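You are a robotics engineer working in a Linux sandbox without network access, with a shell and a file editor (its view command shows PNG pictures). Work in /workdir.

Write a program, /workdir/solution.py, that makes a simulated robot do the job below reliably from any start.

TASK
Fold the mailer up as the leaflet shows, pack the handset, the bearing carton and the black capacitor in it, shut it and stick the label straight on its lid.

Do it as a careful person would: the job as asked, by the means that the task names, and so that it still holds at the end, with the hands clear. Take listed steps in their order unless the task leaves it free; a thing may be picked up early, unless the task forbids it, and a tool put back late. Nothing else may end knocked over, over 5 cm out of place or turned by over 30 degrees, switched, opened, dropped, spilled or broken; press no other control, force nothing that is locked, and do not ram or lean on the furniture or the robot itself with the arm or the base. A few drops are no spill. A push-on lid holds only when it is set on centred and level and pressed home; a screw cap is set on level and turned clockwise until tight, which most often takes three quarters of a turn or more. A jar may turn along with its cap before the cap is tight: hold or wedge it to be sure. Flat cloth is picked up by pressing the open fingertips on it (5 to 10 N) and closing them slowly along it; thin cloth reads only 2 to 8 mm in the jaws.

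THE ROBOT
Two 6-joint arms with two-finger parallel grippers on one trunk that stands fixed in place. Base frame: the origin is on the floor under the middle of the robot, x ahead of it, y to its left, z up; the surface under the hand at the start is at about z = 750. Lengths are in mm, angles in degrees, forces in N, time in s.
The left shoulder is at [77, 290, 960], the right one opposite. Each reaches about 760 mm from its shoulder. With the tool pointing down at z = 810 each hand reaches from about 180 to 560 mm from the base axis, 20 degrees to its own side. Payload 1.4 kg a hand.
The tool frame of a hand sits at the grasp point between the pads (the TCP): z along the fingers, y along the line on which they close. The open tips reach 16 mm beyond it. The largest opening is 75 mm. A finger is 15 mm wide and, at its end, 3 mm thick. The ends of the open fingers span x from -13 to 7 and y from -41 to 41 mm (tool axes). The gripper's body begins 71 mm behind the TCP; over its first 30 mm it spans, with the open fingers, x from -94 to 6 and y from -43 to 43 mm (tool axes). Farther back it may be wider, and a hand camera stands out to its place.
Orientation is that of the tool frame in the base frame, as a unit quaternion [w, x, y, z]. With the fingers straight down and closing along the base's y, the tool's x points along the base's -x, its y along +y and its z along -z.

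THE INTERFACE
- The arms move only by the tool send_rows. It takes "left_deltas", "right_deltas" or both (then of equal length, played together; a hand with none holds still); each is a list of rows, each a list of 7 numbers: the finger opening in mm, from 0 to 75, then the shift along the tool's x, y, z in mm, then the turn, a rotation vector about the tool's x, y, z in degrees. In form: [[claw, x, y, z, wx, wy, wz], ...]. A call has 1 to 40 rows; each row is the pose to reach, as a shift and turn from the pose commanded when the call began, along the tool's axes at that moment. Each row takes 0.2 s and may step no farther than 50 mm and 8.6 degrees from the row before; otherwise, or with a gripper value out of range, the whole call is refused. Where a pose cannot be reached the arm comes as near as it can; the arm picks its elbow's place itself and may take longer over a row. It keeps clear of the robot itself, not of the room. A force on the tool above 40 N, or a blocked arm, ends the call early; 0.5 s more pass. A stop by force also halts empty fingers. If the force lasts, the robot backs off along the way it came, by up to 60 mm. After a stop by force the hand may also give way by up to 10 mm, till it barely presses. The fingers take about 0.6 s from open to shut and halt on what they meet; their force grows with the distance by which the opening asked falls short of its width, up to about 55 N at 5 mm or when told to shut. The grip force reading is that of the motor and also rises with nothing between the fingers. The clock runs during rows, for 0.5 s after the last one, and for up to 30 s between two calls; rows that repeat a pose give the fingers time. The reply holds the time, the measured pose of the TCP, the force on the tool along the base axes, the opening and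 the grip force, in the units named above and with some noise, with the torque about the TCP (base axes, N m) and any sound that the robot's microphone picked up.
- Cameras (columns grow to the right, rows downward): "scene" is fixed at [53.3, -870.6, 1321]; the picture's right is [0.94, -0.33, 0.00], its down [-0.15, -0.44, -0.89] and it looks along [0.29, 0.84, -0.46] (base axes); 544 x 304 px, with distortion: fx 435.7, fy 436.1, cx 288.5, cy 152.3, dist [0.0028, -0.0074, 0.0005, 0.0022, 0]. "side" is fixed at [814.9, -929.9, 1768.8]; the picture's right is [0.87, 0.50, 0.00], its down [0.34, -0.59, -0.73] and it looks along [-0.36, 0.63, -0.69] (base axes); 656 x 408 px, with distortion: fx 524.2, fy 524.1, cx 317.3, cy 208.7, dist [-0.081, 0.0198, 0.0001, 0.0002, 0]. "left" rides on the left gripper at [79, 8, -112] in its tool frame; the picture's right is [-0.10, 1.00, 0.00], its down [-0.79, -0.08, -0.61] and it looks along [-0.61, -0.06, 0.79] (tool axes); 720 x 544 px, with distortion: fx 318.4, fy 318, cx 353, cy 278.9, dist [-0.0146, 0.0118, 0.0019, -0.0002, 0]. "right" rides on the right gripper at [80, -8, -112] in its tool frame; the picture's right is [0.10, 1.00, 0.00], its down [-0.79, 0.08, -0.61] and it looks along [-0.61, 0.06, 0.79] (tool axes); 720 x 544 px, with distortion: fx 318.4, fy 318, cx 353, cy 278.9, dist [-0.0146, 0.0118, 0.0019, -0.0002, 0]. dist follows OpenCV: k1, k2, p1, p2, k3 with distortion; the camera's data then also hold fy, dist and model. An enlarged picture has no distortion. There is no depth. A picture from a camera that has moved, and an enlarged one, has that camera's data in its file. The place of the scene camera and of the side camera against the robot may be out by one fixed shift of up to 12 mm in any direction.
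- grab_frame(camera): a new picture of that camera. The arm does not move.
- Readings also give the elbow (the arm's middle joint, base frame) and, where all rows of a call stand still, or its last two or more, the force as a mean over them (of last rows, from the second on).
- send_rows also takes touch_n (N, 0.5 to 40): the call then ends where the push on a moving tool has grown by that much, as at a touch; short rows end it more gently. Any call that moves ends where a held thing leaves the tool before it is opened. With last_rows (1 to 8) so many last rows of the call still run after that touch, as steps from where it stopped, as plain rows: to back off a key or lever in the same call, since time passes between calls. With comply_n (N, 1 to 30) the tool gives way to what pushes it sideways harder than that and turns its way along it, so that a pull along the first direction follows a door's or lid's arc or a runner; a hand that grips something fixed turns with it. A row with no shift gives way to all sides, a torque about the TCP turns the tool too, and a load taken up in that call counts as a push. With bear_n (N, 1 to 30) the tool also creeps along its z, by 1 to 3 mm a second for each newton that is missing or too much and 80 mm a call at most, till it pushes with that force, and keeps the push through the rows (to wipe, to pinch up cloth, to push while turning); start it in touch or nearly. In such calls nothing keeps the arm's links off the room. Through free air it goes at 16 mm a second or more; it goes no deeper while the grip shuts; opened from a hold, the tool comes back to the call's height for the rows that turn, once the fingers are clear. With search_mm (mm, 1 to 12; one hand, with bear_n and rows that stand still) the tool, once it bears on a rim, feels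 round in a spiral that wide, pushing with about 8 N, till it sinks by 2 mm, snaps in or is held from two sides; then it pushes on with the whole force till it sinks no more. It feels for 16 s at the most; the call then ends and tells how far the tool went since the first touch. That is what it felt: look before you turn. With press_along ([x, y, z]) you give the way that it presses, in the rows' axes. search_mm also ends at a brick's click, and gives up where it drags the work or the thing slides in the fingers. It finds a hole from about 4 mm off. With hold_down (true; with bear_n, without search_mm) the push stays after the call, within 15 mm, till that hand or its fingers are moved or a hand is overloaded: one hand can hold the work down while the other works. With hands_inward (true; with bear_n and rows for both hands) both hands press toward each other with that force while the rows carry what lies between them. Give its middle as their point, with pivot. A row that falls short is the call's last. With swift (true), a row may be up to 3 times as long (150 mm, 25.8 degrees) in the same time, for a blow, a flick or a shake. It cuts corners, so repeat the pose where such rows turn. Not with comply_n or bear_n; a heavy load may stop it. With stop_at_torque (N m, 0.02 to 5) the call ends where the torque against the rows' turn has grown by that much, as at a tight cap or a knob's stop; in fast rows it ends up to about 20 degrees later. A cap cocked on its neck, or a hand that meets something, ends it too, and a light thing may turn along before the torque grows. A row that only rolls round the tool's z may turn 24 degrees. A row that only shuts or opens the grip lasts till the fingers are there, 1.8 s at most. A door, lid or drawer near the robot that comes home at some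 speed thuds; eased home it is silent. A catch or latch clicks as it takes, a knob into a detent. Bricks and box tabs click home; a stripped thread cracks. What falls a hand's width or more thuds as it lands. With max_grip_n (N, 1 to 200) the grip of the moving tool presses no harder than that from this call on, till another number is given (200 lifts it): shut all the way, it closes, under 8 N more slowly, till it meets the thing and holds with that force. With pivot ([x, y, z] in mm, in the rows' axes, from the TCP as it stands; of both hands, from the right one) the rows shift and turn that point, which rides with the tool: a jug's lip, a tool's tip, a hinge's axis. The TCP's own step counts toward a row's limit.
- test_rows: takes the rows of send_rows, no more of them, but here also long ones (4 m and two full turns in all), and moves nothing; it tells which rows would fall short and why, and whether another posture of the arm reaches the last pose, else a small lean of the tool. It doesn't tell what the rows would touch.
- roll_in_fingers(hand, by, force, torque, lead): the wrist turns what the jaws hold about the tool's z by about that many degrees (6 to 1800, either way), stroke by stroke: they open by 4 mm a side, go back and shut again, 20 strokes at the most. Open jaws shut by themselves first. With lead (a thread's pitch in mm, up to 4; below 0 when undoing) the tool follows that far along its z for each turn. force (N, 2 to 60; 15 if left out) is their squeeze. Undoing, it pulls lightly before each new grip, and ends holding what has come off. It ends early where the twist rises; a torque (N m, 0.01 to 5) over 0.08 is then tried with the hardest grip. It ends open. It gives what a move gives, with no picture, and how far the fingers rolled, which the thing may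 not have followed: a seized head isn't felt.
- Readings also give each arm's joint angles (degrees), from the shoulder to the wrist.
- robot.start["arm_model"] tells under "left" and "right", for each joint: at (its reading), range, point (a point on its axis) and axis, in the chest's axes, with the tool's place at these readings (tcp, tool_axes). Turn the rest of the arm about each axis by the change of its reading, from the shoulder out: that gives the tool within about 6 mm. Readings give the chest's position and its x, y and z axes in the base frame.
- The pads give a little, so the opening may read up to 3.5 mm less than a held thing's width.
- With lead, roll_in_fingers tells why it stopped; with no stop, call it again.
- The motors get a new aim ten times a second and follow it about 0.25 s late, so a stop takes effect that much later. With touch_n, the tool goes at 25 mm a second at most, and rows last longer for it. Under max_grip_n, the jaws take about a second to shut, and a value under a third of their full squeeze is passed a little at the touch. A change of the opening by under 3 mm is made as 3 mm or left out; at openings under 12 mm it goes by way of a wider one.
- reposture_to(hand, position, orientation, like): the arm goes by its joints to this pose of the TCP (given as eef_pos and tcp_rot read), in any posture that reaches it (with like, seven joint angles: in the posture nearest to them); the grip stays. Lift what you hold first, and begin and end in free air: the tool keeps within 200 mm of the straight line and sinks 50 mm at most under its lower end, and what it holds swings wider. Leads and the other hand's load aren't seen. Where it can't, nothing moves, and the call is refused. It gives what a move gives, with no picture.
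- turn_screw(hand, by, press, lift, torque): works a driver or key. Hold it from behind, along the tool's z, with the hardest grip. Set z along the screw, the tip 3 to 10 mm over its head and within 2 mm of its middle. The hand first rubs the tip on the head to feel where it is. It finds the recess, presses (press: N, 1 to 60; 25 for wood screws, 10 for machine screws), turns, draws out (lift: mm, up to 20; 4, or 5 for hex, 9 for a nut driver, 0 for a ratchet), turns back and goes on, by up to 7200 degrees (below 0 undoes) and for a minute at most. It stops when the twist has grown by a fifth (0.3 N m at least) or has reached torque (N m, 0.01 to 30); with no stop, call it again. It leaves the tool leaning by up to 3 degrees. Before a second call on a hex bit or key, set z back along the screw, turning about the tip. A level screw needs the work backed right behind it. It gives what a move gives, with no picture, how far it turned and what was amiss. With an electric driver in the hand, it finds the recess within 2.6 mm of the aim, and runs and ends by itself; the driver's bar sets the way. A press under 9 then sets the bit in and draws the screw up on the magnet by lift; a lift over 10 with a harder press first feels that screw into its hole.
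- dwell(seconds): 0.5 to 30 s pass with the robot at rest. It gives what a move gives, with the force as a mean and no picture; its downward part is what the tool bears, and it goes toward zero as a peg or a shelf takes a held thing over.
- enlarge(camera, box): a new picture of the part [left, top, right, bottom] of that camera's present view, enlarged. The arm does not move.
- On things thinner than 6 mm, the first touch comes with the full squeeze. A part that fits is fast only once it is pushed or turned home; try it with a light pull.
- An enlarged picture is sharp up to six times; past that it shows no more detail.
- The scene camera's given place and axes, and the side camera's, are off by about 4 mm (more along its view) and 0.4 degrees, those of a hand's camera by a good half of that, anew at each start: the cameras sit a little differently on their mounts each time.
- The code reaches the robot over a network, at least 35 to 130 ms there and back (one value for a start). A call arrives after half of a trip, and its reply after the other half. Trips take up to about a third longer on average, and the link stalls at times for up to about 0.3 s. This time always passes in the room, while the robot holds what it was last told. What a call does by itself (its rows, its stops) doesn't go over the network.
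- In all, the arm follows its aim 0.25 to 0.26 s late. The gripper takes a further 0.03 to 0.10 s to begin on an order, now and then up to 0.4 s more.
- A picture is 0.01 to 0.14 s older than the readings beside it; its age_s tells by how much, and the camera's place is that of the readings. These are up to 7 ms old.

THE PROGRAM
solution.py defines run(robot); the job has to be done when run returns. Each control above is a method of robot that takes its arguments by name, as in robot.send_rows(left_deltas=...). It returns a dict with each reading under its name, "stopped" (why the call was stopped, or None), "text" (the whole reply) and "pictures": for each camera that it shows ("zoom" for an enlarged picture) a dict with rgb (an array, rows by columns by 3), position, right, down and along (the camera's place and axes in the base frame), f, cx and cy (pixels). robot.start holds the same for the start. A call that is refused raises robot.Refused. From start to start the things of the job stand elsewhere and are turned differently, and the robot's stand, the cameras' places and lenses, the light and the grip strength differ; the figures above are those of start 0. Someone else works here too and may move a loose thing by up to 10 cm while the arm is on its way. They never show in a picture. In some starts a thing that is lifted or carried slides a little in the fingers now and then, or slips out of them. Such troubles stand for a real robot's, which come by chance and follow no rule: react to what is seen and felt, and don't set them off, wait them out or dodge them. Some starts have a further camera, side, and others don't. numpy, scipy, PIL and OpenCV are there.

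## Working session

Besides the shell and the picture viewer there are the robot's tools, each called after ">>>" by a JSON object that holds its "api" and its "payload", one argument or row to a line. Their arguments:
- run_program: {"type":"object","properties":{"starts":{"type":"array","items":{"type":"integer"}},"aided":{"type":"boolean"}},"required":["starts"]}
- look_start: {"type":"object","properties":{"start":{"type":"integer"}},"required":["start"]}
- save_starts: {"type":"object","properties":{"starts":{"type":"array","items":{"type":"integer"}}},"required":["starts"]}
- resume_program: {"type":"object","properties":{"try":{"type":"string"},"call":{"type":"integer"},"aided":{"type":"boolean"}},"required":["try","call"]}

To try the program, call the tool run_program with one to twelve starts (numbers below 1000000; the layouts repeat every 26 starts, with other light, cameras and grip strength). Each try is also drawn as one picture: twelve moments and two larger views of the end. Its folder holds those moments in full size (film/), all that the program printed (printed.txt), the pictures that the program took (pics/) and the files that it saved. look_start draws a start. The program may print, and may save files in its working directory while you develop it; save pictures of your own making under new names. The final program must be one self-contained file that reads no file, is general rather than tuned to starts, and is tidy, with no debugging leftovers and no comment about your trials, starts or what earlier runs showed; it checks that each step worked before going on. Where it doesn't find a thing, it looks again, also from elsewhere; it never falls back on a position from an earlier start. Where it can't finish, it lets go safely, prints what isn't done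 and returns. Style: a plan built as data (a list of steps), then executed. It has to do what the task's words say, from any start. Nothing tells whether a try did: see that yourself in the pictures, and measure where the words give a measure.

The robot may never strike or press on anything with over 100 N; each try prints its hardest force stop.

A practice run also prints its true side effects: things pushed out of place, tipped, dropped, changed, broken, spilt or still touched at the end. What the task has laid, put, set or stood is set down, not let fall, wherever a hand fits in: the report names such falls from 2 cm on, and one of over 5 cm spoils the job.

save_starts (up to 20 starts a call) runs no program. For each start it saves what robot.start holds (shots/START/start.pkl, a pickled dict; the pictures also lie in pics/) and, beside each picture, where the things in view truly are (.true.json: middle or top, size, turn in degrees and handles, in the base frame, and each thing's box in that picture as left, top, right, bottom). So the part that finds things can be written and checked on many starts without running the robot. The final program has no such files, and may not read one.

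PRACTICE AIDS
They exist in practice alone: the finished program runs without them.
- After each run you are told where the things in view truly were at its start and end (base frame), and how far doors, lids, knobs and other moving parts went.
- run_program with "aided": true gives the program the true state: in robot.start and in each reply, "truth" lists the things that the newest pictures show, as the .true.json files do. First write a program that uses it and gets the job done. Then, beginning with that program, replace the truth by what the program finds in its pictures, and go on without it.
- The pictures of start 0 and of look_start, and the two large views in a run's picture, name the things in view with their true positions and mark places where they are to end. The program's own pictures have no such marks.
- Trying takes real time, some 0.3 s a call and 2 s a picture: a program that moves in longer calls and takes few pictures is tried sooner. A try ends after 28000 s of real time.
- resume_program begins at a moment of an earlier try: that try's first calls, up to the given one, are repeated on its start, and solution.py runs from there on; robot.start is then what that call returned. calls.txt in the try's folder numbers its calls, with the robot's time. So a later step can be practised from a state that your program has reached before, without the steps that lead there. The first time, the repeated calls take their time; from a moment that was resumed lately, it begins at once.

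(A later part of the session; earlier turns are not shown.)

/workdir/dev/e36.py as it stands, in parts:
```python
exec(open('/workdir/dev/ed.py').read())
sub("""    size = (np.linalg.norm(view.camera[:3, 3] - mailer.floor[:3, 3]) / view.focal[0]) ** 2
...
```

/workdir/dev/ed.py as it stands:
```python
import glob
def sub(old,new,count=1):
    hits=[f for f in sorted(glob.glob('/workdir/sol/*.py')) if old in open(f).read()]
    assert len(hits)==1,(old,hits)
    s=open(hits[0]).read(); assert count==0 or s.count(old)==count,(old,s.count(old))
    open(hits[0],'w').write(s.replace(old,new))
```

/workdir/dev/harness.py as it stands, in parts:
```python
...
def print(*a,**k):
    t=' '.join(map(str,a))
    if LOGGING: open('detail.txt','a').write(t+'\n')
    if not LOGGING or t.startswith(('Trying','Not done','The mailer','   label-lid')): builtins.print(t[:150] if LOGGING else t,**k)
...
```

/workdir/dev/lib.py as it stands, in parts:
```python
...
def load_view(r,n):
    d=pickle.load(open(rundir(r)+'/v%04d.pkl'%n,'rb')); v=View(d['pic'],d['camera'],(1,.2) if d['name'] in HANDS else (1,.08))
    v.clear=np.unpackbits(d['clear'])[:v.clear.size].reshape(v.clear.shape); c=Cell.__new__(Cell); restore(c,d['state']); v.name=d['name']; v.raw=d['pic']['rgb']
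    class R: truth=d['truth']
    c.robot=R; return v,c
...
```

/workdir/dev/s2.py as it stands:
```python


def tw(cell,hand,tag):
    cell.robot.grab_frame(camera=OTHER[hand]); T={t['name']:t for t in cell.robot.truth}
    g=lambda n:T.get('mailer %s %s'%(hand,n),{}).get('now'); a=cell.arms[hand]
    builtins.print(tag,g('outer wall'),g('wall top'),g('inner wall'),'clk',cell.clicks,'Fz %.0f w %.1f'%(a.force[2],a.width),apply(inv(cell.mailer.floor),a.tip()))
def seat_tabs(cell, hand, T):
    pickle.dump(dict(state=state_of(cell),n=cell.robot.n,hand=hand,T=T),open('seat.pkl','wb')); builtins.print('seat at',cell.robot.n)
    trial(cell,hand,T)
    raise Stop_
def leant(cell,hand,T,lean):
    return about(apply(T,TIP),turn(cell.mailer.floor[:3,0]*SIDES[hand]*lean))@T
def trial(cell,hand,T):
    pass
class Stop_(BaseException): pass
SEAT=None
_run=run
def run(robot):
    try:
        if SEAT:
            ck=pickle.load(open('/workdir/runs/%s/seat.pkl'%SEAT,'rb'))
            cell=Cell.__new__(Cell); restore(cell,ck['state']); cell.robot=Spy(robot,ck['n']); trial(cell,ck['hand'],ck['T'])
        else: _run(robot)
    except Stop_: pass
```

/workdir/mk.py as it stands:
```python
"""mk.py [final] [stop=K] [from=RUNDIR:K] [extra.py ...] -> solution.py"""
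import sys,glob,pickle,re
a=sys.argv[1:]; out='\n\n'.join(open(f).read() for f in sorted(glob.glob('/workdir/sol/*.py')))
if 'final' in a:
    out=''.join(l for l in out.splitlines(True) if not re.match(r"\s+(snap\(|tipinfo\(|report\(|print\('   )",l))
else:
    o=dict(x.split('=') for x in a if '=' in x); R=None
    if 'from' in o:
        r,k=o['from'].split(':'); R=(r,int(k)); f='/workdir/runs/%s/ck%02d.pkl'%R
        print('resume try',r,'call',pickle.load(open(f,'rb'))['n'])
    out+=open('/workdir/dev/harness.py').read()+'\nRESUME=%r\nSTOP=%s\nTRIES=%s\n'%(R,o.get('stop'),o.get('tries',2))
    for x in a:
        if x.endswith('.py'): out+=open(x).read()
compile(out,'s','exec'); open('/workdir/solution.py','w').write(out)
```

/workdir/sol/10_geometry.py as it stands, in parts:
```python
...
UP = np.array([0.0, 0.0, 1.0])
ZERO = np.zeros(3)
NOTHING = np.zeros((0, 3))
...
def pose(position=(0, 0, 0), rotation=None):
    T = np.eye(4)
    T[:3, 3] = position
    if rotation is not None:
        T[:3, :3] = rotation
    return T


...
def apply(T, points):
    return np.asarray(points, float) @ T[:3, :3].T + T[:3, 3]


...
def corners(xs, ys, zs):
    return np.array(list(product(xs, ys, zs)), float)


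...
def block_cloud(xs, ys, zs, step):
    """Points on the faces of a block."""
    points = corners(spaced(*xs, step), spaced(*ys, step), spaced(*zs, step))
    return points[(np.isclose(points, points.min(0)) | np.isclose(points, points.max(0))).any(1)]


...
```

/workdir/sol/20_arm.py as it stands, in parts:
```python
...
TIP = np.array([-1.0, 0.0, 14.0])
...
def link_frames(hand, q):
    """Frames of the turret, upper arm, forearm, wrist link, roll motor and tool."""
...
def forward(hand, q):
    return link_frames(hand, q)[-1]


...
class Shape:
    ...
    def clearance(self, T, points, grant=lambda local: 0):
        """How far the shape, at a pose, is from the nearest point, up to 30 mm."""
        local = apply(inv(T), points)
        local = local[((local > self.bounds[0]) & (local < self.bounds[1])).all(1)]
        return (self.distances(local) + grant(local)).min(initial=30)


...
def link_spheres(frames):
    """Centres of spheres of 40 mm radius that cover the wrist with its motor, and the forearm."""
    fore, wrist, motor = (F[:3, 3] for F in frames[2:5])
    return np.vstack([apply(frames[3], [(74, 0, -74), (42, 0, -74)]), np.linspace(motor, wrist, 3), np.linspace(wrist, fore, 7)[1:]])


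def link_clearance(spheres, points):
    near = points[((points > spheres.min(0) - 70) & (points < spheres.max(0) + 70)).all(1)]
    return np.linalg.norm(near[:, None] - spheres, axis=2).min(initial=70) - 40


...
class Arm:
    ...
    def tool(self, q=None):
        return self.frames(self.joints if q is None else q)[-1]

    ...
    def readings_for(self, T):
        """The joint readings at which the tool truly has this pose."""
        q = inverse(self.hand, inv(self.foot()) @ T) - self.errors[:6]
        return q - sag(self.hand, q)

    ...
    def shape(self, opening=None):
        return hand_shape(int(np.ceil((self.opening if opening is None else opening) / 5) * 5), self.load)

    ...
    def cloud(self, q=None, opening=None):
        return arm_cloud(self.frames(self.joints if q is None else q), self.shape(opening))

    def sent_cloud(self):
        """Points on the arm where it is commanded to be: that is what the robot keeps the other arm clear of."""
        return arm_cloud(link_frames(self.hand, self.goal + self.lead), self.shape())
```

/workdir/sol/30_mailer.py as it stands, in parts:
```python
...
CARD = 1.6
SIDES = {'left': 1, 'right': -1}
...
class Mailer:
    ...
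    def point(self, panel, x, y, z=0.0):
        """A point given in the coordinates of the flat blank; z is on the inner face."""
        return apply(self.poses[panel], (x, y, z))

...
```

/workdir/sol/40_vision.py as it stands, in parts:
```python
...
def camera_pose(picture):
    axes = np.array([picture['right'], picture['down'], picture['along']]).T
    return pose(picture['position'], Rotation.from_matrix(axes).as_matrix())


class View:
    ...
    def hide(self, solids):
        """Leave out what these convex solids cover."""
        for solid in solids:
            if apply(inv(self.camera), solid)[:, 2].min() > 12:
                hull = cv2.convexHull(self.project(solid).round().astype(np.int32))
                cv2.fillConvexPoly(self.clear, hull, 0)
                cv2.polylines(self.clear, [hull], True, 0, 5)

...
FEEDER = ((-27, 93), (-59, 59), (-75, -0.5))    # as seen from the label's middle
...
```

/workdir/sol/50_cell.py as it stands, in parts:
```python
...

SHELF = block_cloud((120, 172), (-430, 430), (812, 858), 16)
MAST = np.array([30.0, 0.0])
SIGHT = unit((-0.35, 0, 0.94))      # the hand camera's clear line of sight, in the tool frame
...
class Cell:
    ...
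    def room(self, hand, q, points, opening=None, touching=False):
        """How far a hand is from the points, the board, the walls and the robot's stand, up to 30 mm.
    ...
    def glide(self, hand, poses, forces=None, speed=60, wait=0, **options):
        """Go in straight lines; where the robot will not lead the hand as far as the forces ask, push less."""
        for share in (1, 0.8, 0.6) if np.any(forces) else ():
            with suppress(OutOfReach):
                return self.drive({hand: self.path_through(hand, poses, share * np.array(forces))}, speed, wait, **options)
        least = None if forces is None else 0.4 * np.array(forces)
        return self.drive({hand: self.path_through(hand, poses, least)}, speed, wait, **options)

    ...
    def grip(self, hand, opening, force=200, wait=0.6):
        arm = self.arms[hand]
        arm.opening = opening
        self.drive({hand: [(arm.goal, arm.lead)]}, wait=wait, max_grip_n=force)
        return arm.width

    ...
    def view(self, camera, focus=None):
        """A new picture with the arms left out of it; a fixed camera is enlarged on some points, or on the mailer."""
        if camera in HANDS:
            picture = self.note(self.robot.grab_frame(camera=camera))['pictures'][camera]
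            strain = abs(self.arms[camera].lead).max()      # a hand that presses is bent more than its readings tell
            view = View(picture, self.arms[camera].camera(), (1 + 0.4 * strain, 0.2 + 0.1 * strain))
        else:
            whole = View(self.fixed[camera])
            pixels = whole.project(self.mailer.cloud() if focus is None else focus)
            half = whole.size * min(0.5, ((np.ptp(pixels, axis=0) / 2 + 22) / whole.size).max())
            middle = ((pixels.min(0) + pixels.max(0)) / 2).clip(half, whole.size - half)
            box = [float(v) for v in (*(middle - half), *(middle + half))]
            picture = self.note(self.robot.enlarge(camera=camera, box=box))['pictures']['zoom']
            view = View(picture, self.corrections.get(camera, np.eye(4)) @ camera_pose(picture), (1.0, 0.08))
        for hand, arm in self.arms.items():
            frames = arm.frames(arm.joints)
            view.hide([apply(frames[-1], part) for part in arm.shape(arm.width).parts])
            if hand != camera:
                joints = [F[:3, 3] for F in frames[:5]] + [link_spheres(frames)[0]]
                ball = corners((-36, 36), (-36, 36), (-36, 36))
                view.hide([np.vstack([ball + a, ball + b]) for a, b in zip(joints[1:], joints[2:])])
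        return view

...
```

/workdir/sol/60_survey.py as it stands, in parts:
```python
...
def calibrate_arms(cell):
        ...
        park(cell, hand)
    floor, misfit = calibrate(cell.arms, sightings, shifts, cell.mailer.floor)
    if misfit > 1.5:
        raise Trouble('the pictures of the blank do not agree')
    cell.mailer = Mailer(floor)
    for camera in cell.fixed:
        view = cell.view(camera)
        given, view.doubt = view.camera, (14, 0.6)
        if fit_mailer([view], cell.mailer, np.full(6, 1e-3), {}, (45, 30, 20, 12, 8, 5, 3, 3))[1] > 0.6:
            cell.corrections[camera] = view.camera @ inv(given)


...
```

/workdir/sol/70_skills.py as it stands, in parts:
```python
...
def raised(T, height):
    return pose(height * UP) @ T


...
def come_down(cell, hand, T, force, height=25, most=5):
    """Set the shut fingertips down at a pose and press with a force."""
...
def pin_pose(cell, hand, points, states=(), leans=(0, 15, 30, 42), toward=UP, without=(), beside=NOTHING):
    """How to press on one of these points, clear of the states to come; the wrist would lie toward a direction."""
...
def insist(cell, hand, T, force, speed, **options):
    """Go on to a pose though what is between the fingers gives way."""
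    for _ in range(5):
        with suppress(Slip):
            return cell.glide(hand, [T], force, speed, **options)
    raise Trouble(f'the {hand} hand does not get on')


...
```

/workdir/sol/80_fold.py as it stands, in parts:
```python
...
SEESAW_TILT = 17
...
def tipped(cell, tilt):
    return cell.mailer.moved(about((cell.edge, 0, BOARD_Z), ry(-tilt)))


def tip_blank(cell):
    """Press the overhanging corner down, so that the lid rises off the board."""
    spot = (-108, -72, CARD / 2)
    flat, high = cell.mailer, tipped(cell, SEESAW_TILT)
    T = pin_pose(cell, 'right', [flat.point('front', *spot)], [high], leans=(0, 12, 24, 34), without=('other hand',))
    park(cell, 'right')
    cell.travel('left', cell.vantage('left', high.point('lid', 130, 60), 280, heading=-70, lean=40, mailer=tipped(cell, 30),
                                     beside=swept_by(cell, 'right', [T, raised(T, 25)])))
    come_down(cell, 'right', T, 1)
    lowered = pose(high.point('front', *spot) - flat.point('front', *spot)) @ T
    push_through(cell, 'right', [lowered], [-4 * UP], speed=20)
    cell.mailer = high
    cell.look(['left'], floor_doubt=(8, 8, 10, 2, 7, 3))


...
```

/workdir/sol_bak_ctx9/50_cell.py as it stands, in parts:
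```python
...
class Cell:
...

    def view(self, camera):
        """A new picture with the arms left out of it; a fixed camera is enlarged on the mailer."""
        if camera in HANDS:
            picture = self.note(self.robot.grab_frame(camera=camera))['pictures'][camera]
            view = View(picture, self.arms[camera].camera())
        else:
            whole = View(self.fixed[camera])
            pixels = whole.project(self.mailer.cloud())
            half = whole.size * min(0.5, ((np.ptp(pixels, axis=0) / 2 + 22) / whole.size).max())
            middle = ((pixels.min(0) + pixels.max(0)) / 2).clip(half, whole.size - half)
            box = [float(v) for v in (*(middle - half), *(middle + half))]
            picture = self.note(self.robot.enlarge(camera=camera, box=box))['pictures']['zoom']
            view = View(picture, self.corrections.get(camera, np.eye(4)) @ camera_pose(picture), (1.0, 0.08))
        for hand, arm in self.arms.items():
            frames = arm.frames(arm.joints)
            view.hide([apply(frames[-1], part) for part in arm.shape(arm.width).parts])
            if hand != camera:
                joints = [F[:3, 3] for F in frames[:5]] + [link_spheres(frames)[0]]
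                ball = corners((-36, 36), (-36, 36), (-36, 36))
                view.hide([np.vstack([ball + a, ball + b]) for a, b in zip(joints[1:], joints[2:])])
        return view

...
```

View /workdir/dev/m.png

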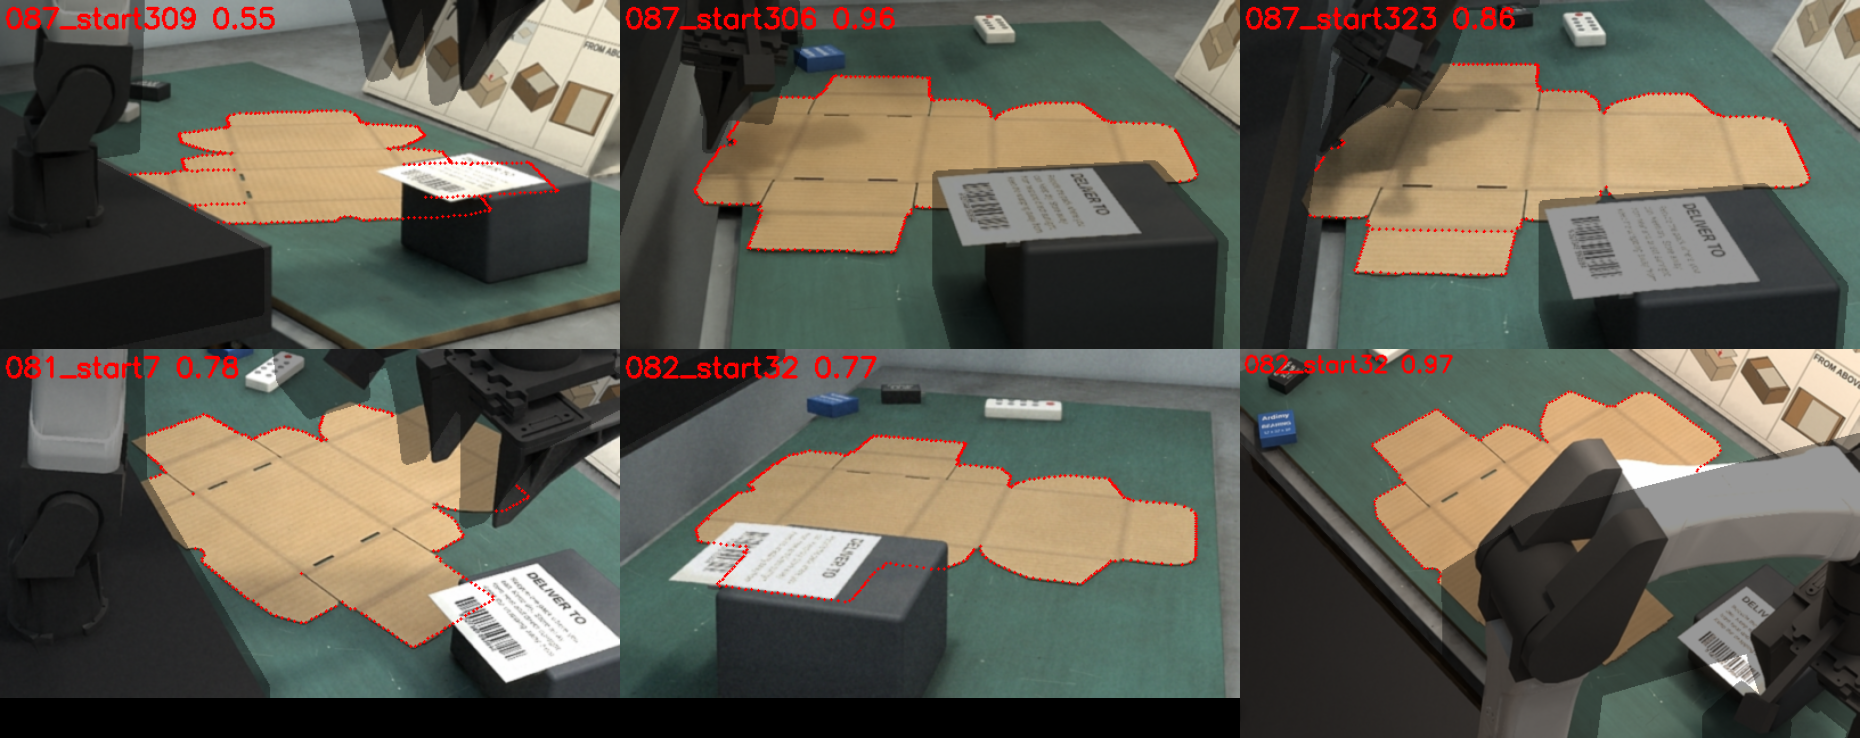

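```bash
cd /workdir && grep -n "focus\|\.view(" sol/*.py | head -20; cat sol/20_arm.py; grep -n "" runs/087_start323/detail.txt | sed -n 10,40p | cut -c1-250
```

```text
sol/50_cell.py:338:    def view(self, camera, focus=None):
sol/50_cell.py:346:            pixels = whole.project(self.mailer.cloud() if focus is None else focus)
sol/50_cell.py:381:        views = [self.view(camera) for camera in (*cameras, *self.corrections)]
sol/60_survey.py:22:            views = [cell.view(hand)]
sol/60_survey.py:55:            view = cell.view(hand)
sol/60_survey.py:72:        view = cell.view(camera)
sol/60_survey.py:84:            views.append(cell.view(hand))
sol/82_pack.py:30:    views = [cell.view('left')]
sol/82_pack.py:148:    views = [cell.view('left')]
sol/86_label.py:67:    place, view = label_place(cell), cell.view('left')
# ---------------------------------------------------------------------------- the arms' build

HANDS = ('left', 'right')
SIGN = {'left': 1, 'right': -1}
OTHER = {'left': 'right', 'right': 'left'}
JOINT_RANGE = np.array([[-148, 173], [-88, 118], [22, 167], [-88, 88], [2, 178], [-118, 118]], float)
STIFFNESS = np.array([80, 80, 80, 30, 15, 10.0])           # N m per radian
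FRICTION = np.array([0.2, 0.75, 0.52, 0.34, 0.34, 0.32])   # degrees by which a joint trails
SAG = np.array([0, 0.04, 0.12, 0.4, 0.3, 0.2])             # degrees per N m that no reading shows
MASSES = ((1.47, (0, 0, 132)), (0.98, (125, 0, 55)), (0.47, (0, 0, -40)), (0.4, (0, 0, -20)), (0.7, (-40, 0, -100)))
TIP = np.array([-1.0, 0.0, 14.0])
WRIST = np.array([-44, 0, -166.3])
FINGER = ((0, 12.6, 3), (40, 43, 8), (53, 53, 13), (71, 99, 21), (87, 99, 25))   # height, width, thickness


def link_frames(hand, q):
    """Frames of the turret, upper arm, forearm, wrist link, roll motor and tool."""
    s = SIGN[hand]
    turret = pose((60, 300 * s, 960), rz(-s * q[0]))
    upper = turret @ pose((20, 0, 0), ry(q[1]))
    fore = upper @ pose((0, 0, 264), ry(q[2] - 90))
    wrist = fore @ pose((245, 0, 60), ry(q[3] - 90))
    motor = wrist @ pose((0, 0, -74), rx(s * (q[4] - 90)))
    tool = motor @ pose(rotation=rz(s * q[5])) @ pose((-44, 0, -166.3), DOWN)
    return turret, upper, fore, wrist, motor, tool


def forward(hand, q):
    return link_frames(hand, q)[-1]


def inverse(hand, T):
    """Joint angles for a tool pose; the elbow is stretched where the pose is too far away."""
    s = SIGN[hand]
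    w = apply(T, WRIST) - (60, 300 * s, 960)
    yaw = np.degrees(np.arctan2(w[1], w[0]))
    M = rz(-yaw) @ T[:3, :3] @ DOWN
    pitch = np.arctan2(M[0, 2], M[2, 2])
    side = np.degrees(np.arcsin(min(1, max(-1, -M[1, 2]))))
    roll = np.degrees(np.arctan2(M[1, 0], M[1, 1]))
    r = np.hypot(w[0], w[1]) - 20 + 74 * np.sin(pitch)
    z = w[2] + 74 * np.cos(pitch)
    fore = np.hypot(245, 60)
    c = min(1, max(-1, (r * r + z * z - 264 ** 2 - fore ** 2) / (2 * 264 * fore)))
    bend = np.arccos(c)
    q2 = np.degrees(np.arctan2(r, z) - np.arctan2(fore * np.sin(bend), 264 + fore * c))
    q3 = np.degrees(bend + np.arctan2(60, 245))
    return np.array([-s * yaw, q2, q3, 180 + np.degrees(pitch) - q2 - q3, 90 + s * side, s * roll])


def within_range(q):
    return q.clip(JOINT_RANGE[:, 0] + 0.5, JOINT_RANGE[:, 1] - 0.5)


def read_pose(reading, hand):
    w, x, y, z = reading[hand + '_tcp_rot']
    return pose(reading[hand + '_eef_pos'], Rotation.from_quat([x, y, z, w]).as_matrix())


def at(point, rotation, tip=TIP):
    """The tool pose that has the fingertips at a point."""
    return pose(np.asarray(point, float) - rotation @ tip, rotation)


def joint_margin(q):
    return min((q - JOINT_RANGE[:, 0]).min(), (JOINT_RANGE[:, 1] - q).min())


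def joint_axes(hand, frames):
    """Direction of, and a point on, each joint's axis."""
    turret, upper, fore, wrist, motor, _ = frames
    s = SIGN[hand]
    axes = [-s * UP, upper[:3, 1], fore[:3, 1], wrist[:3, 1], s * motor[:3, 0], s * motor[:3, 2]]
    return np.array(axes), np.array([F[:3, 3] for F in (turret, upper, fore, wrist, motor, motor)])


def joint_torques(hand, q, force):
    """What each joint must give, in N m, for the fingertips to push with a force."""
    frames = link_frames(hand, q)
    axes, origins = joint_axes(hand, frames)
    return (np.cross(apply(frames[-1], TIP) - origins, force) * axes).sum(1) / 1000


def sag(hand, q):
    """How far the arm's own weight bends each joint."""
    frames = link_frames(hand, q)
    axes, origins = joint_axes(hand, frames)
    mass = np.array([0] + [m for m, _ in MASSES])
    centres = np.array([(0, 0, 0)] + [apply(F, c) for F, (_, c) in zip(frames[1:], MASSES)])
    arms = np.triu(np.ones((6, 6))) * mass
    levers = arms @ centres - arms.sum(1)[:, None] * origins
    return SAG * 9.81e-3 * (levers[:, 0] * axes[:, 1] - levers[:, 1] * axes[:, 0])


class Shape:
    """A union of convex parts."""

    def __init__(self, parts):
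        hulls = [np.unique(ConvexHull(part).equations.round(4), axis=0) for part in parts]
        self.parts = parts
        self.planes = np.vstack(hulls).astype(np.float32)
        self.starts = np.cumsum([0] + [len(hull) for hull in hulls[:-1]])
        self.vertices = np.vstack(parts)
        self.bounds = self.vertices.min(0) - 30, self.vertices.max(0) + 30
        self.cloud = np.unique(np.vstack([
            spaced(part[i], part[j], 14) for part in parts for face in ConvexHull(part).simplices
            for i, j in zip(face, np.roll(face, 1))]) // 9 * 9 + 4.5, axis=0)

    def distances(self, points):
        beyond = self.planes[:, :3] @ points.T.astype(np.float32) + self.planes[:, 3:]
        return np.maximum.reduceat(beyond, self.starts).min(0)

    def clearance(self, T, points, grant=lambda local: 0):
        """How far the shape, at a pose, is from the nearest point, up to 30 mm."""
        local = apply(inv(T), points)
        local = local[((local > self.bounds[0]) & (local < self.bounds[1])).all(1)]
        return (self.distances(local) + grant(local)).min(initial=30)


@lru_cache(maxsize=None)
def hand_shape(opening, load):
    """The gripper with its camera and the corners of what it carries, in the tool frame."""
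    parts = [np.array(load)] if load else []
    for s in (1, -1):
        cuts = [corners((5 - width, 5), (s * opening / 2, s * (opening / 2 + thick)), (16 - height,))
                for height, width, thick in FINGER]
        parts += [np.vstack(pair) for pair in zip(cuts, cuts[1:])]
        parts.append(corners((35 * s - 44, 49 * s - 44), (s * opening / 2, s * (opening / 2 - 44)), (-60, -71)))
    ring = [rz(a) @ (33, 0, 0) for a in range(0, 360, 45)]
    parts.append(corners((-94, 6), (-46, 46), (-71, -101)))
    parts.append(np.array([p + (-44, 0, z) for p in ring for z in (-101, -196)]))
    parts.append(corners((-15, 70), (-10, 10), (-104, -120)))
    parts.append(corners((62, 99), (-22, 22), (-93, -131)))
    return Shape(parts)


def link_spheres(frames):
    """Centres of spheres of 40 mm radius that cover the wrist with its motor, and the forearm."""
    fore, wrist, motor = (F[:3, 3] for F in frames[2:5])
    return np.vstack([apply(frames[3], [(74, 0, -74), (42, 0, -74)]), np.linspace(motor, wrist, 3), np.linspace(wrist, fore, 7)[1:]])


def link_clearance(spheres, points):
    near = points[((points > spheres.min(0) - 70) & (points < spheres.max(0) + 70)).all(1)]
    return np.linalg.norm(near[:, None] - spheres, axis=2).min(initial=70) - 40


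def arm_cloud(frames, shape):
    shell = corners((-23, 23), (-23, 23), (-23, 23))
    return np.vstack([apply(frames[-1], shape.cloud)] + [shell + centre for centre in link_spheres(frames)])


class Arm:
    """One arm: how its readings err, what it was told and where it is."""

    def __init__(self, hand):
        self.hand = hand
        self.errors = np.zeros(17)      # joint zeros, foot shift, foot tilt, camera shift, camera turn
        self.mount = np.eye(4)
        self.joints = np.zeros(6)
        self.command = np.eye(4)
        self.adrift = False             # the robot fell short of a row and took another pose for the command
        self.goal = np.zeros(6)
        self.lead = np.zeros(6)
        self.heading = np.zeros(6)
        self.opening = 75.0
        self.width = 75.0
        self.force = np.zeros(3)
        self.load = ()

    def foot(self):
        tilt = rx(self.errors[9]) @ ry(self.errors[10])
        return pose(self.errors[6:9]) @ about((60, 300 * SIGN[self.hand], 900), tilt)

    def frames(self, q):
        """True link frames at these readings."""
        foot = self.foot()
        return [foot @ F for F in link_frames(self.hand, q + self.errors[:6] + sag(self.hand, q))]

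    def tool(self, q=None):
        return self.frames(self.joints if q is None else q)[-1]

    def target(self):
        return self.tool(self.goal)

    def tip(self):
        return apply(self.tool(), TIP)

    def camera(self, q=None):
        return self.tool(q) @ pose(self.errors[11:14]) @ self.mount @ pose(rotation=turn(self.errors[14:17]))

    def readings_for(self, T):
        """The joint readings at which the tool truly has this pose."""
        q = inverse(self.hand, inv(self.foot()) @ T) - self.errors[:6]
        return q - sag(self.hand, q)

    def lead_for(self, T, force):
        """How far the joints must be sent beyond a pose for the fingertips to push with a force."""
        return np.degrees(joint_torques(self.hand, self.readings_for(T), force) / STIFFNESS)

    def row_to(self, T, opening):
        step = inv(self.command) @ T
        return [float(v) for v in (opening, *step[:3, 3], *turn_vector(step[:3, :3]))]

    def shape(self, opening=None):
        return hand_shape(int(np.ceil((self.opening if opening is None else opening) / 5) * 5), self.load)

    def carries(self, points):
        self.load = tuple(map(tuple, apply(inv(self.target()), points)))

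    def cloud(self, q=None, opening=None):
        return arm_cloud(self.frames(self.joints if q is None else q), self.shape(opening))

    def sent_cloud(self):
        """Points on the arm where it is commanded to be: that is what the robot keeps the other arm clear of."""
        return arm_cloud(link_frames(self.hand, self.goal + self.lead), self.shape())
10:   MOVED 92 handset [429. 312. 800.] -> [456. 356. 803.] yaw 0.0 tilt 0
11:   MOVED 96 handset [456. 356. 794.] -> [456. 356. 771.] yaw 0.0 tilt 0
12:   [97 t92 set down] M [332.5  58.4 762.8] yaw -0.3 (true [332.5  58.4 763. ] -0 tilt 0) 
13:   [97 ] l tip(m) [119.8 298.6   5.2] miss [ 1.  -1.3 -3. ] F [-1.2 -0.3  3.2] w 35.6
14:   [104 t97 real 27 cpu 2] M [332.5  58.4 762.8] yaw -0.3 (true [332.5  58.4 763. ] -0 tilt 0) 
15:== 4 slide_to_edge  (call 104)
16:   MOVED 122 mailer [337.  60. 763.] -> [306.  60. 763.] yaw -99.0 tilt 0
17:   [136 t127 real 48 cpu 3] M [293.   59.1 762.8] yaw -11.2 (true [293.5  58.6 763. ] -11 tilt 0) 
18:== 5 clear_space  (call 136)
19:== 6 tip_blank  (call 136)
20:FAILED Trouble('the mailer is not where it should be') ['tip_blank:1847', 'come_down:1469', 'approach:1184', 'look:1238']
21:   [144 ] l tip(m) [ 86.6 123.2 185.1] miss [ 0.5 -0.4  1.4] F [-3.1  0.3 -1. ] w 0.0
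22:   [144 ] r tip(m) [-107.2  -70.3   29.2] miss [-1.1 -1.6 -0.1] F [1.1 0.4 0.4] w 0.0
23:   [147 t139 fail] M [293.   59.1 762.8] yaw -11.2 (true [293.5  58.6 763. ] -11 tilt 0) 
24:Trying to lift the lid off the board: the mailer is not where it should be
25:   [165 t149 recovered] M [292.9  59.2 762.8] yaw -11.2 (true [293.5  58.6 763. ] -11 tilt 0) 
26:== 4 slide_to_edge  (call 165)
27:== 5 clear_space  (call 165)
28:== 6 tip_blank  (call 165)
29:   VERDICT 170 right hand would fall short: row 15 (row 15: the arm would meet the robot's body; short by 5.0 mm and 1.0 degrees; no clear posture reaches the last pose from here)
30:   VERDICT 171 right hand would fall short: row 15 (row 15: the arm would meet the robot's body; short by 5.0 mm and 1.0 degrees; no clear posture reaches the last pose from here)
31:   VERDICT 172 right hand would fall short: row 15 (row 15: the arm would meet the robot's body; short by 5.0 mm and 1.0 degrees; no clear posture reaches the last pose from here)
32:FAILED OutOfReach("right hand would fall short: row 15 (row 15: the arm would meet the robot's body; short by 5.0 mm and 1.0 degrees; no clear posture reaches the last pose from here)") ['tip_blank:1847', 'come_down:1469', 'approach:1181', 'travel
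33:   [172 ] l tip(m) [ 85.3 122.4 185.7] miss [2.  0.1 0.7] F [-3.9 -0.7 -1.4] w 0.0
34:   [172 ] r tip(m) [ 125.8 -442.7  186.8] miss [-2.5  0.5  1.4] F [ 1.6 -0.3  0.3] w 13.9
35:   [175 t156 fail] M [292.9  59.2 762.8] yaw -11.2 (true [293.5  58.6 763. ] -11 tilt 0) 
36:Trying to lift the lid off the board: right hand would fall short: row 15 (row 15: the arm would meet the robot's body; short by 5.0 mm and 1.0 degrees; no clear posture reaches the last pose from here)
37:   [189 t163 recovered] M [292.7  59.1 762.8] yaw -11.2 (true [293.5  58.6 763. ] -11 tilt 0) 
38:== 4 slide_to_edge  (call 189)
39:== 5 clear_space  (call 189)
40:== 6 tip_blank  (call 189)
```

```bash
cd /workdir && export OMP_NUM_THREADS=1; cat runs/087_start323/calls.txt | sed -n 166,176p | cut -c1-300; cat > dev/j6.py <<'EOF'
exec(open('/workdir/dev/lib.py').read())
for n in (143,173):
    v,c=load_view('087_start323',n); 
    class R:
        def test_rows(s,**k): return {'text':'every row'}
    c.robot=R()
    a=c.arms['right']; print(n,'edge',c.edge,'goal',a.goal,'cmd',a.command[:3,3])
    spot=(-108,-72,CARD/2); flat,high=c.mailer,tipped(c,SEESAW_TILT)
    T=pin_pose(c,'right',[flat.point('front',*spot)],[high],leans=(0,12,24,34),without=('other hand',))
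    for U in (raised(T,25),T,pose(high.point('front',*spot)-flat.point('front',*spot))@T):
        q=a.readings_for(U); fr=link_frames('right',q); V=apply(fr[-1],a.shape(0).vertices)
        print(' q',q,'tip',apply(fr[-1],TIP),'room',c.room('right',q,NOTHING),'shelf',a.shape(0).clearance(fr[-1],SHELF),'mast',np.linalg.norm(V[:,:2]-MAST,axis=1).min()-70,np.linalg.norm(link_spheres(fr)[:,:2]-MAST,axis=1).min()-110)
    print(fr[-1].round(2)); print(link_spheres(fr))
    l=c.arms['left']; print('to other',a.shape(0).clearance(forward('right',a.readings_for(raised(T,25))),l.sent_cloud()),link_clearance(link_spheres(link_frames('right',a.readings_for(raised(T,25)))),l.sent_cloud()))
EOF
python3 dev/j6.py; grep -h "robot's body" runs/08[0-7]*/detail.txt | cut -c1-150 | head -30;  grep -l "robot's body" runs/0[78]*/detail.txt
```

```text
166 151.2 s test_rows
167 154.4 s send_rows
168 154.6 s test_rows
169 155.9 s send_rows
170 156.0 s test_rows
171 156.2 s test_rows
172 156.3 s test_rows
173 156.4 s enlarge
174 156.4 s grab_frame
175 156.5 s grab_frame
176 156.7 s test_rows
143 edge 195.75 goal [ 56.5  43.2  93.3  55.3  56.5 -26.3] cmd [178.5  17.9 803.3]
 q [ 56.5  43.2  93.3  55.3  56.5 -26.3] tip [171.1  19.1 794.1] room 3.93404 shelf 3.93404 mast 67.07941707857876 80.78841475850331
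 q [ 56.5  46.3  94.3  51.2  56.5 -26.3] tip [170.9  18.9 769.1] room 1.532214030070918 shelf 8.745884 mast 66.87562897081244 81.04154722296889
 q [ 56.4  47.3  94.4  50.2  56.5 -26.4] tip [171.4  18.9 762.4] room -5.176329639729602 shelf 5.988289 mast 67.37024318687449 81.47492929162132
[[ -0.2  -0.8  -0.6 179. ]
 [ -1.    0.1   0.2  15.6]
 [ -0.1   0.6  -0.8 773.7]
 [  0.    0.    0.    1. ]]
[[ 320.2   91.8  896.8]
 [ 302.9   65.7  903.4]
 [ 280.2   31.5  912. ]
 [ 284.3   37.8  948.2]
 [ 288.5   44.1  984.4]
 [ 270.2   16.4 1010.2]
 [ 251.8  -11.2 1036. ]
 [ 233.4  -38.9 1061.8]
 [ 215.1  -66.5 1087.6]
 [ 196.7  -94.2 1113.4]
 [ 178.3 -121.8 1139.2]]
to other 30.0 30.0
173 edge 195.75 goal [-21.    2.6 104.4  61.6  83.8 -20.7] cmd [ 333.  -401.8  965. ]
 q [ 56.5  43.2  93.3  55.3  56.5 -26.3] tip [171.   19.2 794.1] room 3.8278866 shelf 3.8278866 mast 66.98530428302391 80.70090563372364
 q [ 56.5  46.3  94.3  51.1  56.5 -26.3] tip [170.8  19.1 769.1] room 1.521121591924043 shelf 8.663036 mast 66.78156175903811 80.95169373596559
 q [ 56.4  47.3  94.4  50.2  56.5 -26.4] tip [171.3  19.  762.3] room -5.217309856664201 shelf 5.99529 mast 67.28378866818557 81.38941597258736
[[ -0.2  -0.8  -0.6 178.9]
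 [ -1.    0.1   0.2  15.8]
 [ -0.1   0.6  -0.8 773.7]
 [  0.    0.    0.    1. ]]
[[ 320.1   91.9  896.8]
 [ 302.8   65.8  903.3]
 [ 280.1   31.6  911.9]
 [ 284.2   37.9  948.1]
 [ 288.4   44.2  984.4]
 [ 270.1   16.5 1010.2]
 [ 251.7  -11.2 1036. ]
 [ 233.4  -38.8 1061.8]
 [ 215.   -66.5 1087.6]
 [ 196.6  -94.1 1113.4]
 [ 178.3 -121.8 1139.1]]
to other 30.0 30.0
   VERDICT 263 right hand would fall short: row 20, 27 (row 20: the arm would meet the robot's body; short by 28.0 mm and 272.0 degrees; another postu
   VERDICT 699 left hand would fall short: row 5, 6, 7, 8, 9, 10, 11, 12, 13, 14 (row 5: the arm would meet the robot's body; short by 5.0 mm and 10.0
   VERDICT 1220 right hand would fall short: row 16, 17, 18, 19, 20, 21 (row 16: the arm would meet the robot's body; short by 3.0 mm and 4.0 degrees;
   VERDICT 1221 right hand would fall short: row 16, 17, 18, 19, 20, 21 (row 16: the arm would meet the robot's body; short by 2.0 mm and 4.0 degrees;
FAILED OutOfReach("right hand would fall short: row 16, 17, 18, 19, 20, 21 (row 16: the arm would meet the robot's body; short by 2.0 mm and 4.0 degre
Trying to peel the label off its feeder: right hand would fall short: row 16, 17, 18, 19, 20, 21 (row 16: the arm would meet the robot's body; short b
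   VERDICT 1250 right hand would fall short: row 16, 17, 18, 19, 20, 21 (row 16: the arm would meet the robot's body; short by 3.0 mm and 5.0 degrees;
   VERDICT 1251 right hand would fall short: row 16, 17, 18, 19, 20, 21 (row 16: the arm would meet the robot's body; short by 3.0 mm and 4.0 degrees;
FAILED OutOfReach("right hand would fall short: row 16, 17, 18, 19, 20, 21 (row 16: the arm would meet the robot's body; short by 3.0 mm and 4.0 degre
Trying to peel the label off its feeder: right hand would fall short: row 16, 17, 18, 19, 20, 21 (row 16: the arm would meet the robot's body; short b
   VERDICT 1094 right hand would fall short: row 6, 7, 8, 9, 10, 11, 12, 13, 14, 15, 16, 17, 18, 19, 20, 21 (row 6: the arm would meet the robot's bod
   VERDICT 184 right hand would fall short: row 25 (row 25: the arm would meet the robot's body; short by 6.0 mm and 1.0 degrees; no clear posture rea
   VERDICT 170 right hand would fall short: row 15 (row 15: the arm would meet the robot's body; short by 5.0 mm and 1.0 degrees; no clear posture rea
   VERDICT 171 right hand would fall short: row 15 (row 15: the arm would meet the robot's body; short by 5.0 mm and 1.0 degrees; no clear posture rea
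   VERDICT 172 right hand would fall short: row 15 (row 15: the arm would meet the robot's body; short by 5.0 mm and 1.0 degrees; no clear posture rea
FAILED OutOfReach("right hand would fall short: row 15 (row 15: the arm would meet the robot's body; short by 5.0 mm and 1.0 degrees; no clear posture
Trying to lift the lid off the board: right hand would fall short: row 15 (row 15: the arm would meet the robot's body; short by 5.0 mm and 1.0 degree
   VERDICT 223 right hand would fall short: row 15 (row 15: the arm would meet the robot's body; short by 5.0 mm and 1.0 degrees; no clear posture rea
   VERDICT 224 right hand would fall short: row 15 (row 15: the arm would meet the robot's body; short by 5.0 mm and 1.0 degrees; no clear posture rea
   VERDICT 225 right hand would fall short: row 15 (row 15: the arm would meet the robot's body; short by 5.0 mm and 1.0 degrees; no clear posture rea
FAILED OutOfReach("right hand would fall short: row 15 (row 15: the arm would meet the robot's body; short by 5.0 mm and 1.0 degrees; no clear posture
Trying to lift the lid off the board: right hand would fall short: row 15 (row 15: the arm would meet the robot's body; short by 5.0 mm and 1.0 degree
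runs/077_start3/detail.txt
runs/080_start18/detail.txt
runs/081_start11/detail.txt
runs/082_start11/detail.txt
runs/082_start33/detail.txt
runs/087_start323/detail.txt
```

```bash
cd /workdir && cat > dev/e37.py <<'EOF'
exec(open('/workdir/dev/ed.py').read())
sub("""    def view(self, camera, focus=None):
        \"\"\"A new picture with the arms left out of it; a fixed camera is enlarged on some points, or on the mailer.\"\"\"
""","""    def view(self, camera):
        \"\"\"A new picture with the robot left out of it; a fixed camera is enlarged on the mailer.\"\"\"
""")
sub("self.mailer.cloud() if focus is None else focus","self.mailer.cloud()")
sub("""camera_pose(picture), (1.0, 0.08))
""","""camera_pose(picture), (1.0, 0.08))
            view.hide([STAND] if self.label is None else [STAND, apply(self.label, corners(*FEEDER))])
""")
sub("""SHELF = block_cloud((120, 172), (-430, 430), (812, 858), 16)
""","""STAND = corners((-50, 172), (-430, 430), (812, 858))
SHELF = block_cloud((120, 172), (-430, 430), (812, 858), 16)    # the stand's front
""")
sub("(45, 30, 20, 12, 8, 5, 3, 3))[1] > 0.6:","(45, 30, 20, 12, 8, 5, 3, 3))[1] > 0.4:")
sub("    come_down(cell, 'right', T, 1)\n","    come_down(cell, 'right', T, 1, 15)\n")
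EOF
python3 dev/e37.py; python3 - <<'EOF'
import glob,re
for f in sorted(glob.glob('/workdir/runs/08[0127]_start*/detail.txt')):
    side=None; out=''
    for l in open(f):
        m=re.match(r'== \d+ roll_side (\w+)',l)
        if m: side=m[1][0].upper(); out+='  |'+side
        if 'SOUND' in l and 'click' in l: out+=' *'*l.count('click')
        m=re.search(r'(squeezed|slid)\]',l)
        if m:
            t=re.search(side+r'T \d+/(\S+)',l); b=re.search(r'back \d+/(\S+)',l); o=re.search(side+r'O \d+/(\S+)',l)
            out+=' %s%s'%('q' if m[1]=='squeezed' else 's',t and t[1])
    if out: print(f.split('/')[-2],out[:230])
EOF
```

```text
080_start10   |L q72 s75 q70 s76 q71 s74 q70 s76  |L q48 s39 q29 s22 q29 s13 q29
080_start18   |L q27 s30 q41 s53 q54 s56 q54 s58
080_start2   |L q27 s22 q37 s26 q34 s24 q36 s36  |L q38 s39 q26 s26 q26 s26 q26 s26
080_start21   |L
081_start0   |L q74 s87 q86 * * s88  |R q77 * * s88
081_start1   |L q76 * * s88  |R q77 * * s88
081_start10   |L q68 s69 q65 s69 q64 s68 q62 s71
081_start11   |L q74 * * s88  |R q74 * * s88
081_start12   |L q74 * * s88  |R q79 * * s88
081_start13   |L q72 s87 q86 * * s88  |R q77 * * s88
081_start19   |L q70 s72 q68 s72 q68 s69 q67 s71
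081_start21   |L q76 s86 q85 * * s88  |R q76 * * s88
081_start22   |L q67 s69 q65 s71 q65 s70 q64 s75
081_start5   |L q78 * * s88  |R q77 * * s88
081_start9   |L q74 * * s88  |R q72 * * s88
082_start10   |L q71 s80 q80 s88 q87 * * s88  |R q76 * * s88
082_start11   |L q74 * * s89  |R q73 * * s88
082_start12   |L q77 * * s89  |R q74 * * s88
082_start19   |L q74 * * s88  |R q77 * * s88
082_start21   |L q74 * * s88  |R q74 * * s88
082_start22   |L q77 * * s88  |R q77 * * s88
082_start28   |L q77 * * s88  |R q78 * * s89
082_start29   |L q74 * * s88  |R q75 * * s88
082_start32   |L q73 * * s89  |R q72 * * s88
082_start33   |L q77 * * s88  |R q75 * * s88
082_start49   |L q72 * * s88  |R q72 * * s88
082_start50   |L q79 * * s89  |R q78 * * s89
087_start300   |L q69 s71 q64 s71 q64 s66 q64 s73  |L q66 s68 q65 s71 q66 s68 q65 s78  |R  |R  |R  |R q73 s80 q80 s85 q83 s86 q84 * * s88
087_start303   |L q78 * * s88  |R q73 * * s88
087_start313   |L q73 * * s88  |R q74 * * s88
087_start317   |L q72 * * s89  |R q72 * * s88
087_start320   |L q77 * * s88  |R q78 * * s88
```

```bash
cd /workdir && for r in 087_start300 087_start303 082_start10 087_start317; do echo "## $r"; grep -A1 -E "(squeezed|slid)\]" runs/$r/detail.txt | grep -v "^--" | sed -E 's/M \[.*tilt [0-9]+\) //' | cut -c1-200 | head -18; done
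```

```text
## 087_start300
   [446 t430 squeezed] front 89/91 back 88/86 lid 10/? LFE 89/90 LBE 89/90 LO 90/90 LT 90/69 LI 90/111
   [446 ] l tip(m) [-2.4 85.4 23.2] miss [ 2.3 -1.9  3.8] F [ 1.2 -1.9 -1. ] w 6.0
   [449 t436 slid] front 89/91 back 88/86 lid 10/? LFE 89/90 LBE 89/90 LO 90/90 LT 90/71 LI 90/109
   [449 ] l tip(m) [-1.  85.8  6.9] miss [ 1.  -0.2  6.1] F [-1.2  0.2 12. ] w 6.2
   [458 t443 squeezed] front 89/91 back 88/85 lid 10/? LFE 89/90 LBE 89/90 LO 90/90 LT 90/64 LI 90/116
   [458 ] l tip(m) [-1.1 85.  30.1] miss [ 1.   0.4 -3. ] F [-0.3 -1.6  4.8] w 6.0
   [461 t450 slid] front 89/91 back 88/85 lid 10/? LFE 89/90 LBE 89/90 LO 90/90 LT 90/71 LI 90/109
   [461 ] l tip(m) [ 2.2 86.2  6.7] miss [-2.2 -1.1  6.4] F [-2.1  1.8 15.8] w 6.0
   [470 t458 squeezed] front 89/91 back 88/85 lid 10/? LFE 89/90 LBE 89/90 LO 90/90 LT 90/64 LI 90/116
   [470 ] l tip(m) [ 0.2 85.2 29.6] miss [-0.4 -0.3 -2.6] F [-1.7  1.4  3. ] w 6.0
   [473 t464 slid] front 89/91 back 88/85 lid 10/? LFE 89/90 LBE 89/90 LO 90/90 LT 90/66 LI 90/114
   [473 ] l tip(m) [ 3.  85.8  8.8] miss [-3.  -0.5  4.3] F [-0.3 -0.1 11.7] w 6.2
   [482 t471 squeezed] front 89/91 back 88/85 lid 10/? LFE 89/90 LBE 89/90 LO 90/90 LT 90/64 LI 90/116
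   [482 ] l tip(m) [ 2.4 85.2 30.5] miss [-2.5  0.  -3.4] F [-0.6 -0.2  4.5] w 6.0
   [485 t479 slid] front 89/91 back 88/85 lid 10/? LFE 89/90 LBE 89/90 LO 90/90 LT 90/73 LI 90/107
   [485 ] l tip(m) [ 3.9 87.2  6.4] miss [-3.9 -1.8  6.7] F [-2.4  2.7 19.8] w 6.0
   [569 t545 squeezed] front 87/89 back 88/89 lid 11/? LFE 84/90 LBE 87/90 LO 90/90 LT 90/66 LI 90/114
   [569 ] l tip(m) [-2.5 85.7 21.3] miss [ 2.3 -2.2  5.7] F [ 0.2 -1.6  0.2] w 6.0
## 087_start303
   [490 t451 squeezed] front 89/89 back 88/? lid 9/? LFE 91/90 LBE 88/90 LO 90/90 LT 90/78 LI 90/103
   [490 ] l tip(m) [-1.6 84.6 24.6] miss [ 1.5 -1.   2.5] F [ 1.3 -1.2 -1.4] w 6.0
   [493 t457 slid] front 89/89 back 88/87 lid 9/? LFE 91/90 LBE 88/90 LO 90/90 LT 90/88 LI 90/92
   [493 ] l tip(m) [ 0.6 84.5  6.6] miss [-0.6  0.1  6.5] F [-1.9 -0.5 10.1] w 6.4
   [646 t580 squeezed] front 89/89 back 88/? lid 7/? LFE 91/90 LBE 88/? LO 90/90 LT 90/88 LI 84/92 RFE 89/90 RBE 92/90 RO 90/90 RT 90/73 RI 90/107
   [646 ] r tip(m) [ -0.7 -84.   24.7] miss [0.6 0.4 2.3] F [ 0.4  1.3 -1.8] w 6.0
   [649 t587 slid] front 89/90 back 88/? lid 7/? LFE 91/90 LBE 88/? LO 90/? LT 90/88 LI 84/92 RFE 89/90 RBE 92/90 RO 90/90 RT 90/88 RI 90/92
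   [649 ] r tip(m) [  0.  -84.2   9.1] miss [-0.1  0.2  4. ] F [-2.1 -0.7 11.4] w 6.4
## 082_start10
   [482 t440 squeezed] front 89/91 back 89/85 lid 9/? LFE 89/90 LBE 88/90 LO 90/90 LT 90/71 LI 90/109 LW 3/2
   [482 ] l tip(m) [-1.1 83.5 23.4] miss [1.  0.1 3.6] F [ 0.4 -1.8 -2. ] w 6.1
   [485 t446 slid] front 89/91 back 89/85 lid 9/? LFE 89/90 LBE 88/90 LO 90/90 LT 90/80 LI 90/101 LW 3/2
   [485 ] l tip(m) [ 0.3 83.8  5.7] miss [-0.2 -0.2  7.3] F [-1.3 -0.5 11.9] w 6.5
   [494 t454 squeezed] front 89/91 back 89/85 lid 9/? LFE 89/90 LBE 88/90 LO 90/90 LT 90/80 LI 90/100 LW 3/2
   [494 ] l tip(m) [-0.1 83.  29.9] miss [-0.1  0.6 -2.9] F [-0.6  0.4  5. ] w 6.5
   [497 t461 slid] front 89/91 back 89/85 lid 9/? LFE 89/90 LBE 88/90 LO 90/90 LT 90/88 LI 90/93 LW 3/2
   [497 ] l tip(m) [ 1.6 84.6  4.8] miss [-1.4 -1.6  8.3] F [-2.8  0.9 16. ] w 6.1
   [506 t469 squeezed] front 89/91 back 89/85 lid 9/? LFE 89/90 LBE 88/90 LO 90/90 LT 90/87 LI 90/94 LW 3/2
   [506 ] l tip(m) [-0.5 83.5 29.4] miss [ 0.3 -0.5 -2.4] F [-2.5  0.9  2.3] w 6.5
   [509 t474 slid] front 89/91 back 89/87 lid 9/? LFE 89/90 LBE 88/90 LO 90/90 LT 90/88 LI 90/92 LW 3/2
   [509 ] l tip(m) [ 2.2 83.9  8.8] miss [-2.1 -0.5  4.3] F [-0.6 -0.1 11.1] w 6.5
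   [666 t599 squeezed] front 89/89 back 88/? lid 9/? LFE 89/90 LBE 88/? LO 91/90 LT 90/87 LI 83/92 LW 3/? RFE 88/90 RBE 88/90 RO 90/90 RT 90/76 RI 90/104
   [666 ] r tip(m) [ -1.5 -83.3  24.9] miss [ 1.4 -0.3  2.2] F [ 0.4  1.4 -1.4] w 6.1
   [669 t605 slid] front 89/89 back 88/? lid 9/? LFE 89/90 LBE 88/? LO 91/90 LT 90/87 LI 83/92 LW 3/? RFE 88/90 RBE 88/90 RO 90/90 RT 90/88 RI 90/92
   [669 ] r tip(m) [ -1.1 -81.8   5.6] miss [ 0.9 -1.6  7.5] F [-1.4  0.4 11. ] w 6.5
## 087_start317
   [428 t396 squeezed] front 90/88 back 88/? lid 9/? LFE 88/90 LBE 91/90 LO 90/90 LT 90/72 LI 90/108
   [428 ] l tip(m) [-1.7 84.6 25.3] miss [ 1.7 -0.9  1.8] F [-1.  -1.2 -1.5] w 6.0
   [431 t403 slid] front 90/88 back 88/87 lid 9/? LFE 88/90 LBE 91/90 LO 90/90 LT 90/89 LI 90/92
   [431 ] l tip(m) [-1.  84.3  6.8] miss [0.9 0.4 6.3] F [-1.5 -0.3  9.8] w 6.2
   [582 t528 squeezed] front 89/88 back 87/? lid 9/? LFE 88/90 LBE 91/? LO 91/? LT 90/89 LI 81/92 RFE 88/90 RBE 90/90 RO 90/90 RT 90/72 RI 90/108
   [582 ] r tip(m) [ -1.3 -84.3  26.2] miss [1.2 0.8 0.8] F [ 1.3  0.3 -2.1] w 6.0
   [585 t534 slid] front 89/89 back 87/? lid 9/? LFE 88/90 LBE 91/? LO 91/? LT 90/89 LI 81/92 RFE 88/90 RBE 90/90 RO 90/90 RT 90/88 RI 90/92
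   [585 ] r tip(m) [  0.8 -84.1   8.1] miss [-0.9 -0.2  4.9] F [-1.3  0.4 10.3] w 6.2
```

```bash
cd /workdir && cat > dev/s4.py <<'EOF'
SEAT='089_start300'
def stroke(cell,hand,T,tag,grip=10,lean=0,side=0,z0=4,z1=-12,push=None):
    s=SIDES[hand]; U=leant(cell,hand,T,lean); out=s*cell.mailer.floor[:3,1]
    cell.glide(hand,[raised(U,z0)],ZERO,30)
    cell.arms[hand].opening=0
    insist(cell,hand,raised(U,z0),ZERO,20,wait=1.4,max_grip_n=grip); tw(cell,hand,tag+' shut')
    insist(cell,hand,raised(U,z1),-(push or 1.8*grip)*UP+side*out,15,wait=0.6,max_grip_n=grip); tw(cell,hand,tag+' slid')
    cell.glide(hand,[cell.arms[hand].tool()],ZERO)
    if cell.clicks>=2: raise Stop_
    cell.grip(hand,18); tw(cell,hand,tag+' open')
def trial(cell,hand,T):
    tw(cell,hand,'before'); builtins.print(leant(cell,hand,T,10)[:3,2],T[:3,2])
    stroke(cell,hand,T,'lean+5',lean=5)
    stroke(cell,hand,T,'lean+10',lean=10)
    stroke(cell,hand,T,'lean-5',lean=-5)
    stroke(cell,hand,T,'in5',side=-5)
    stroke(cell,hand,T,'out5',side=5)
    stroke(cell,hand,T,'high',z0=32,z1=14)
EOF
python3 mk.py tries=1 dev/s2.py dev/s4.py
```

```text
(no output)
```

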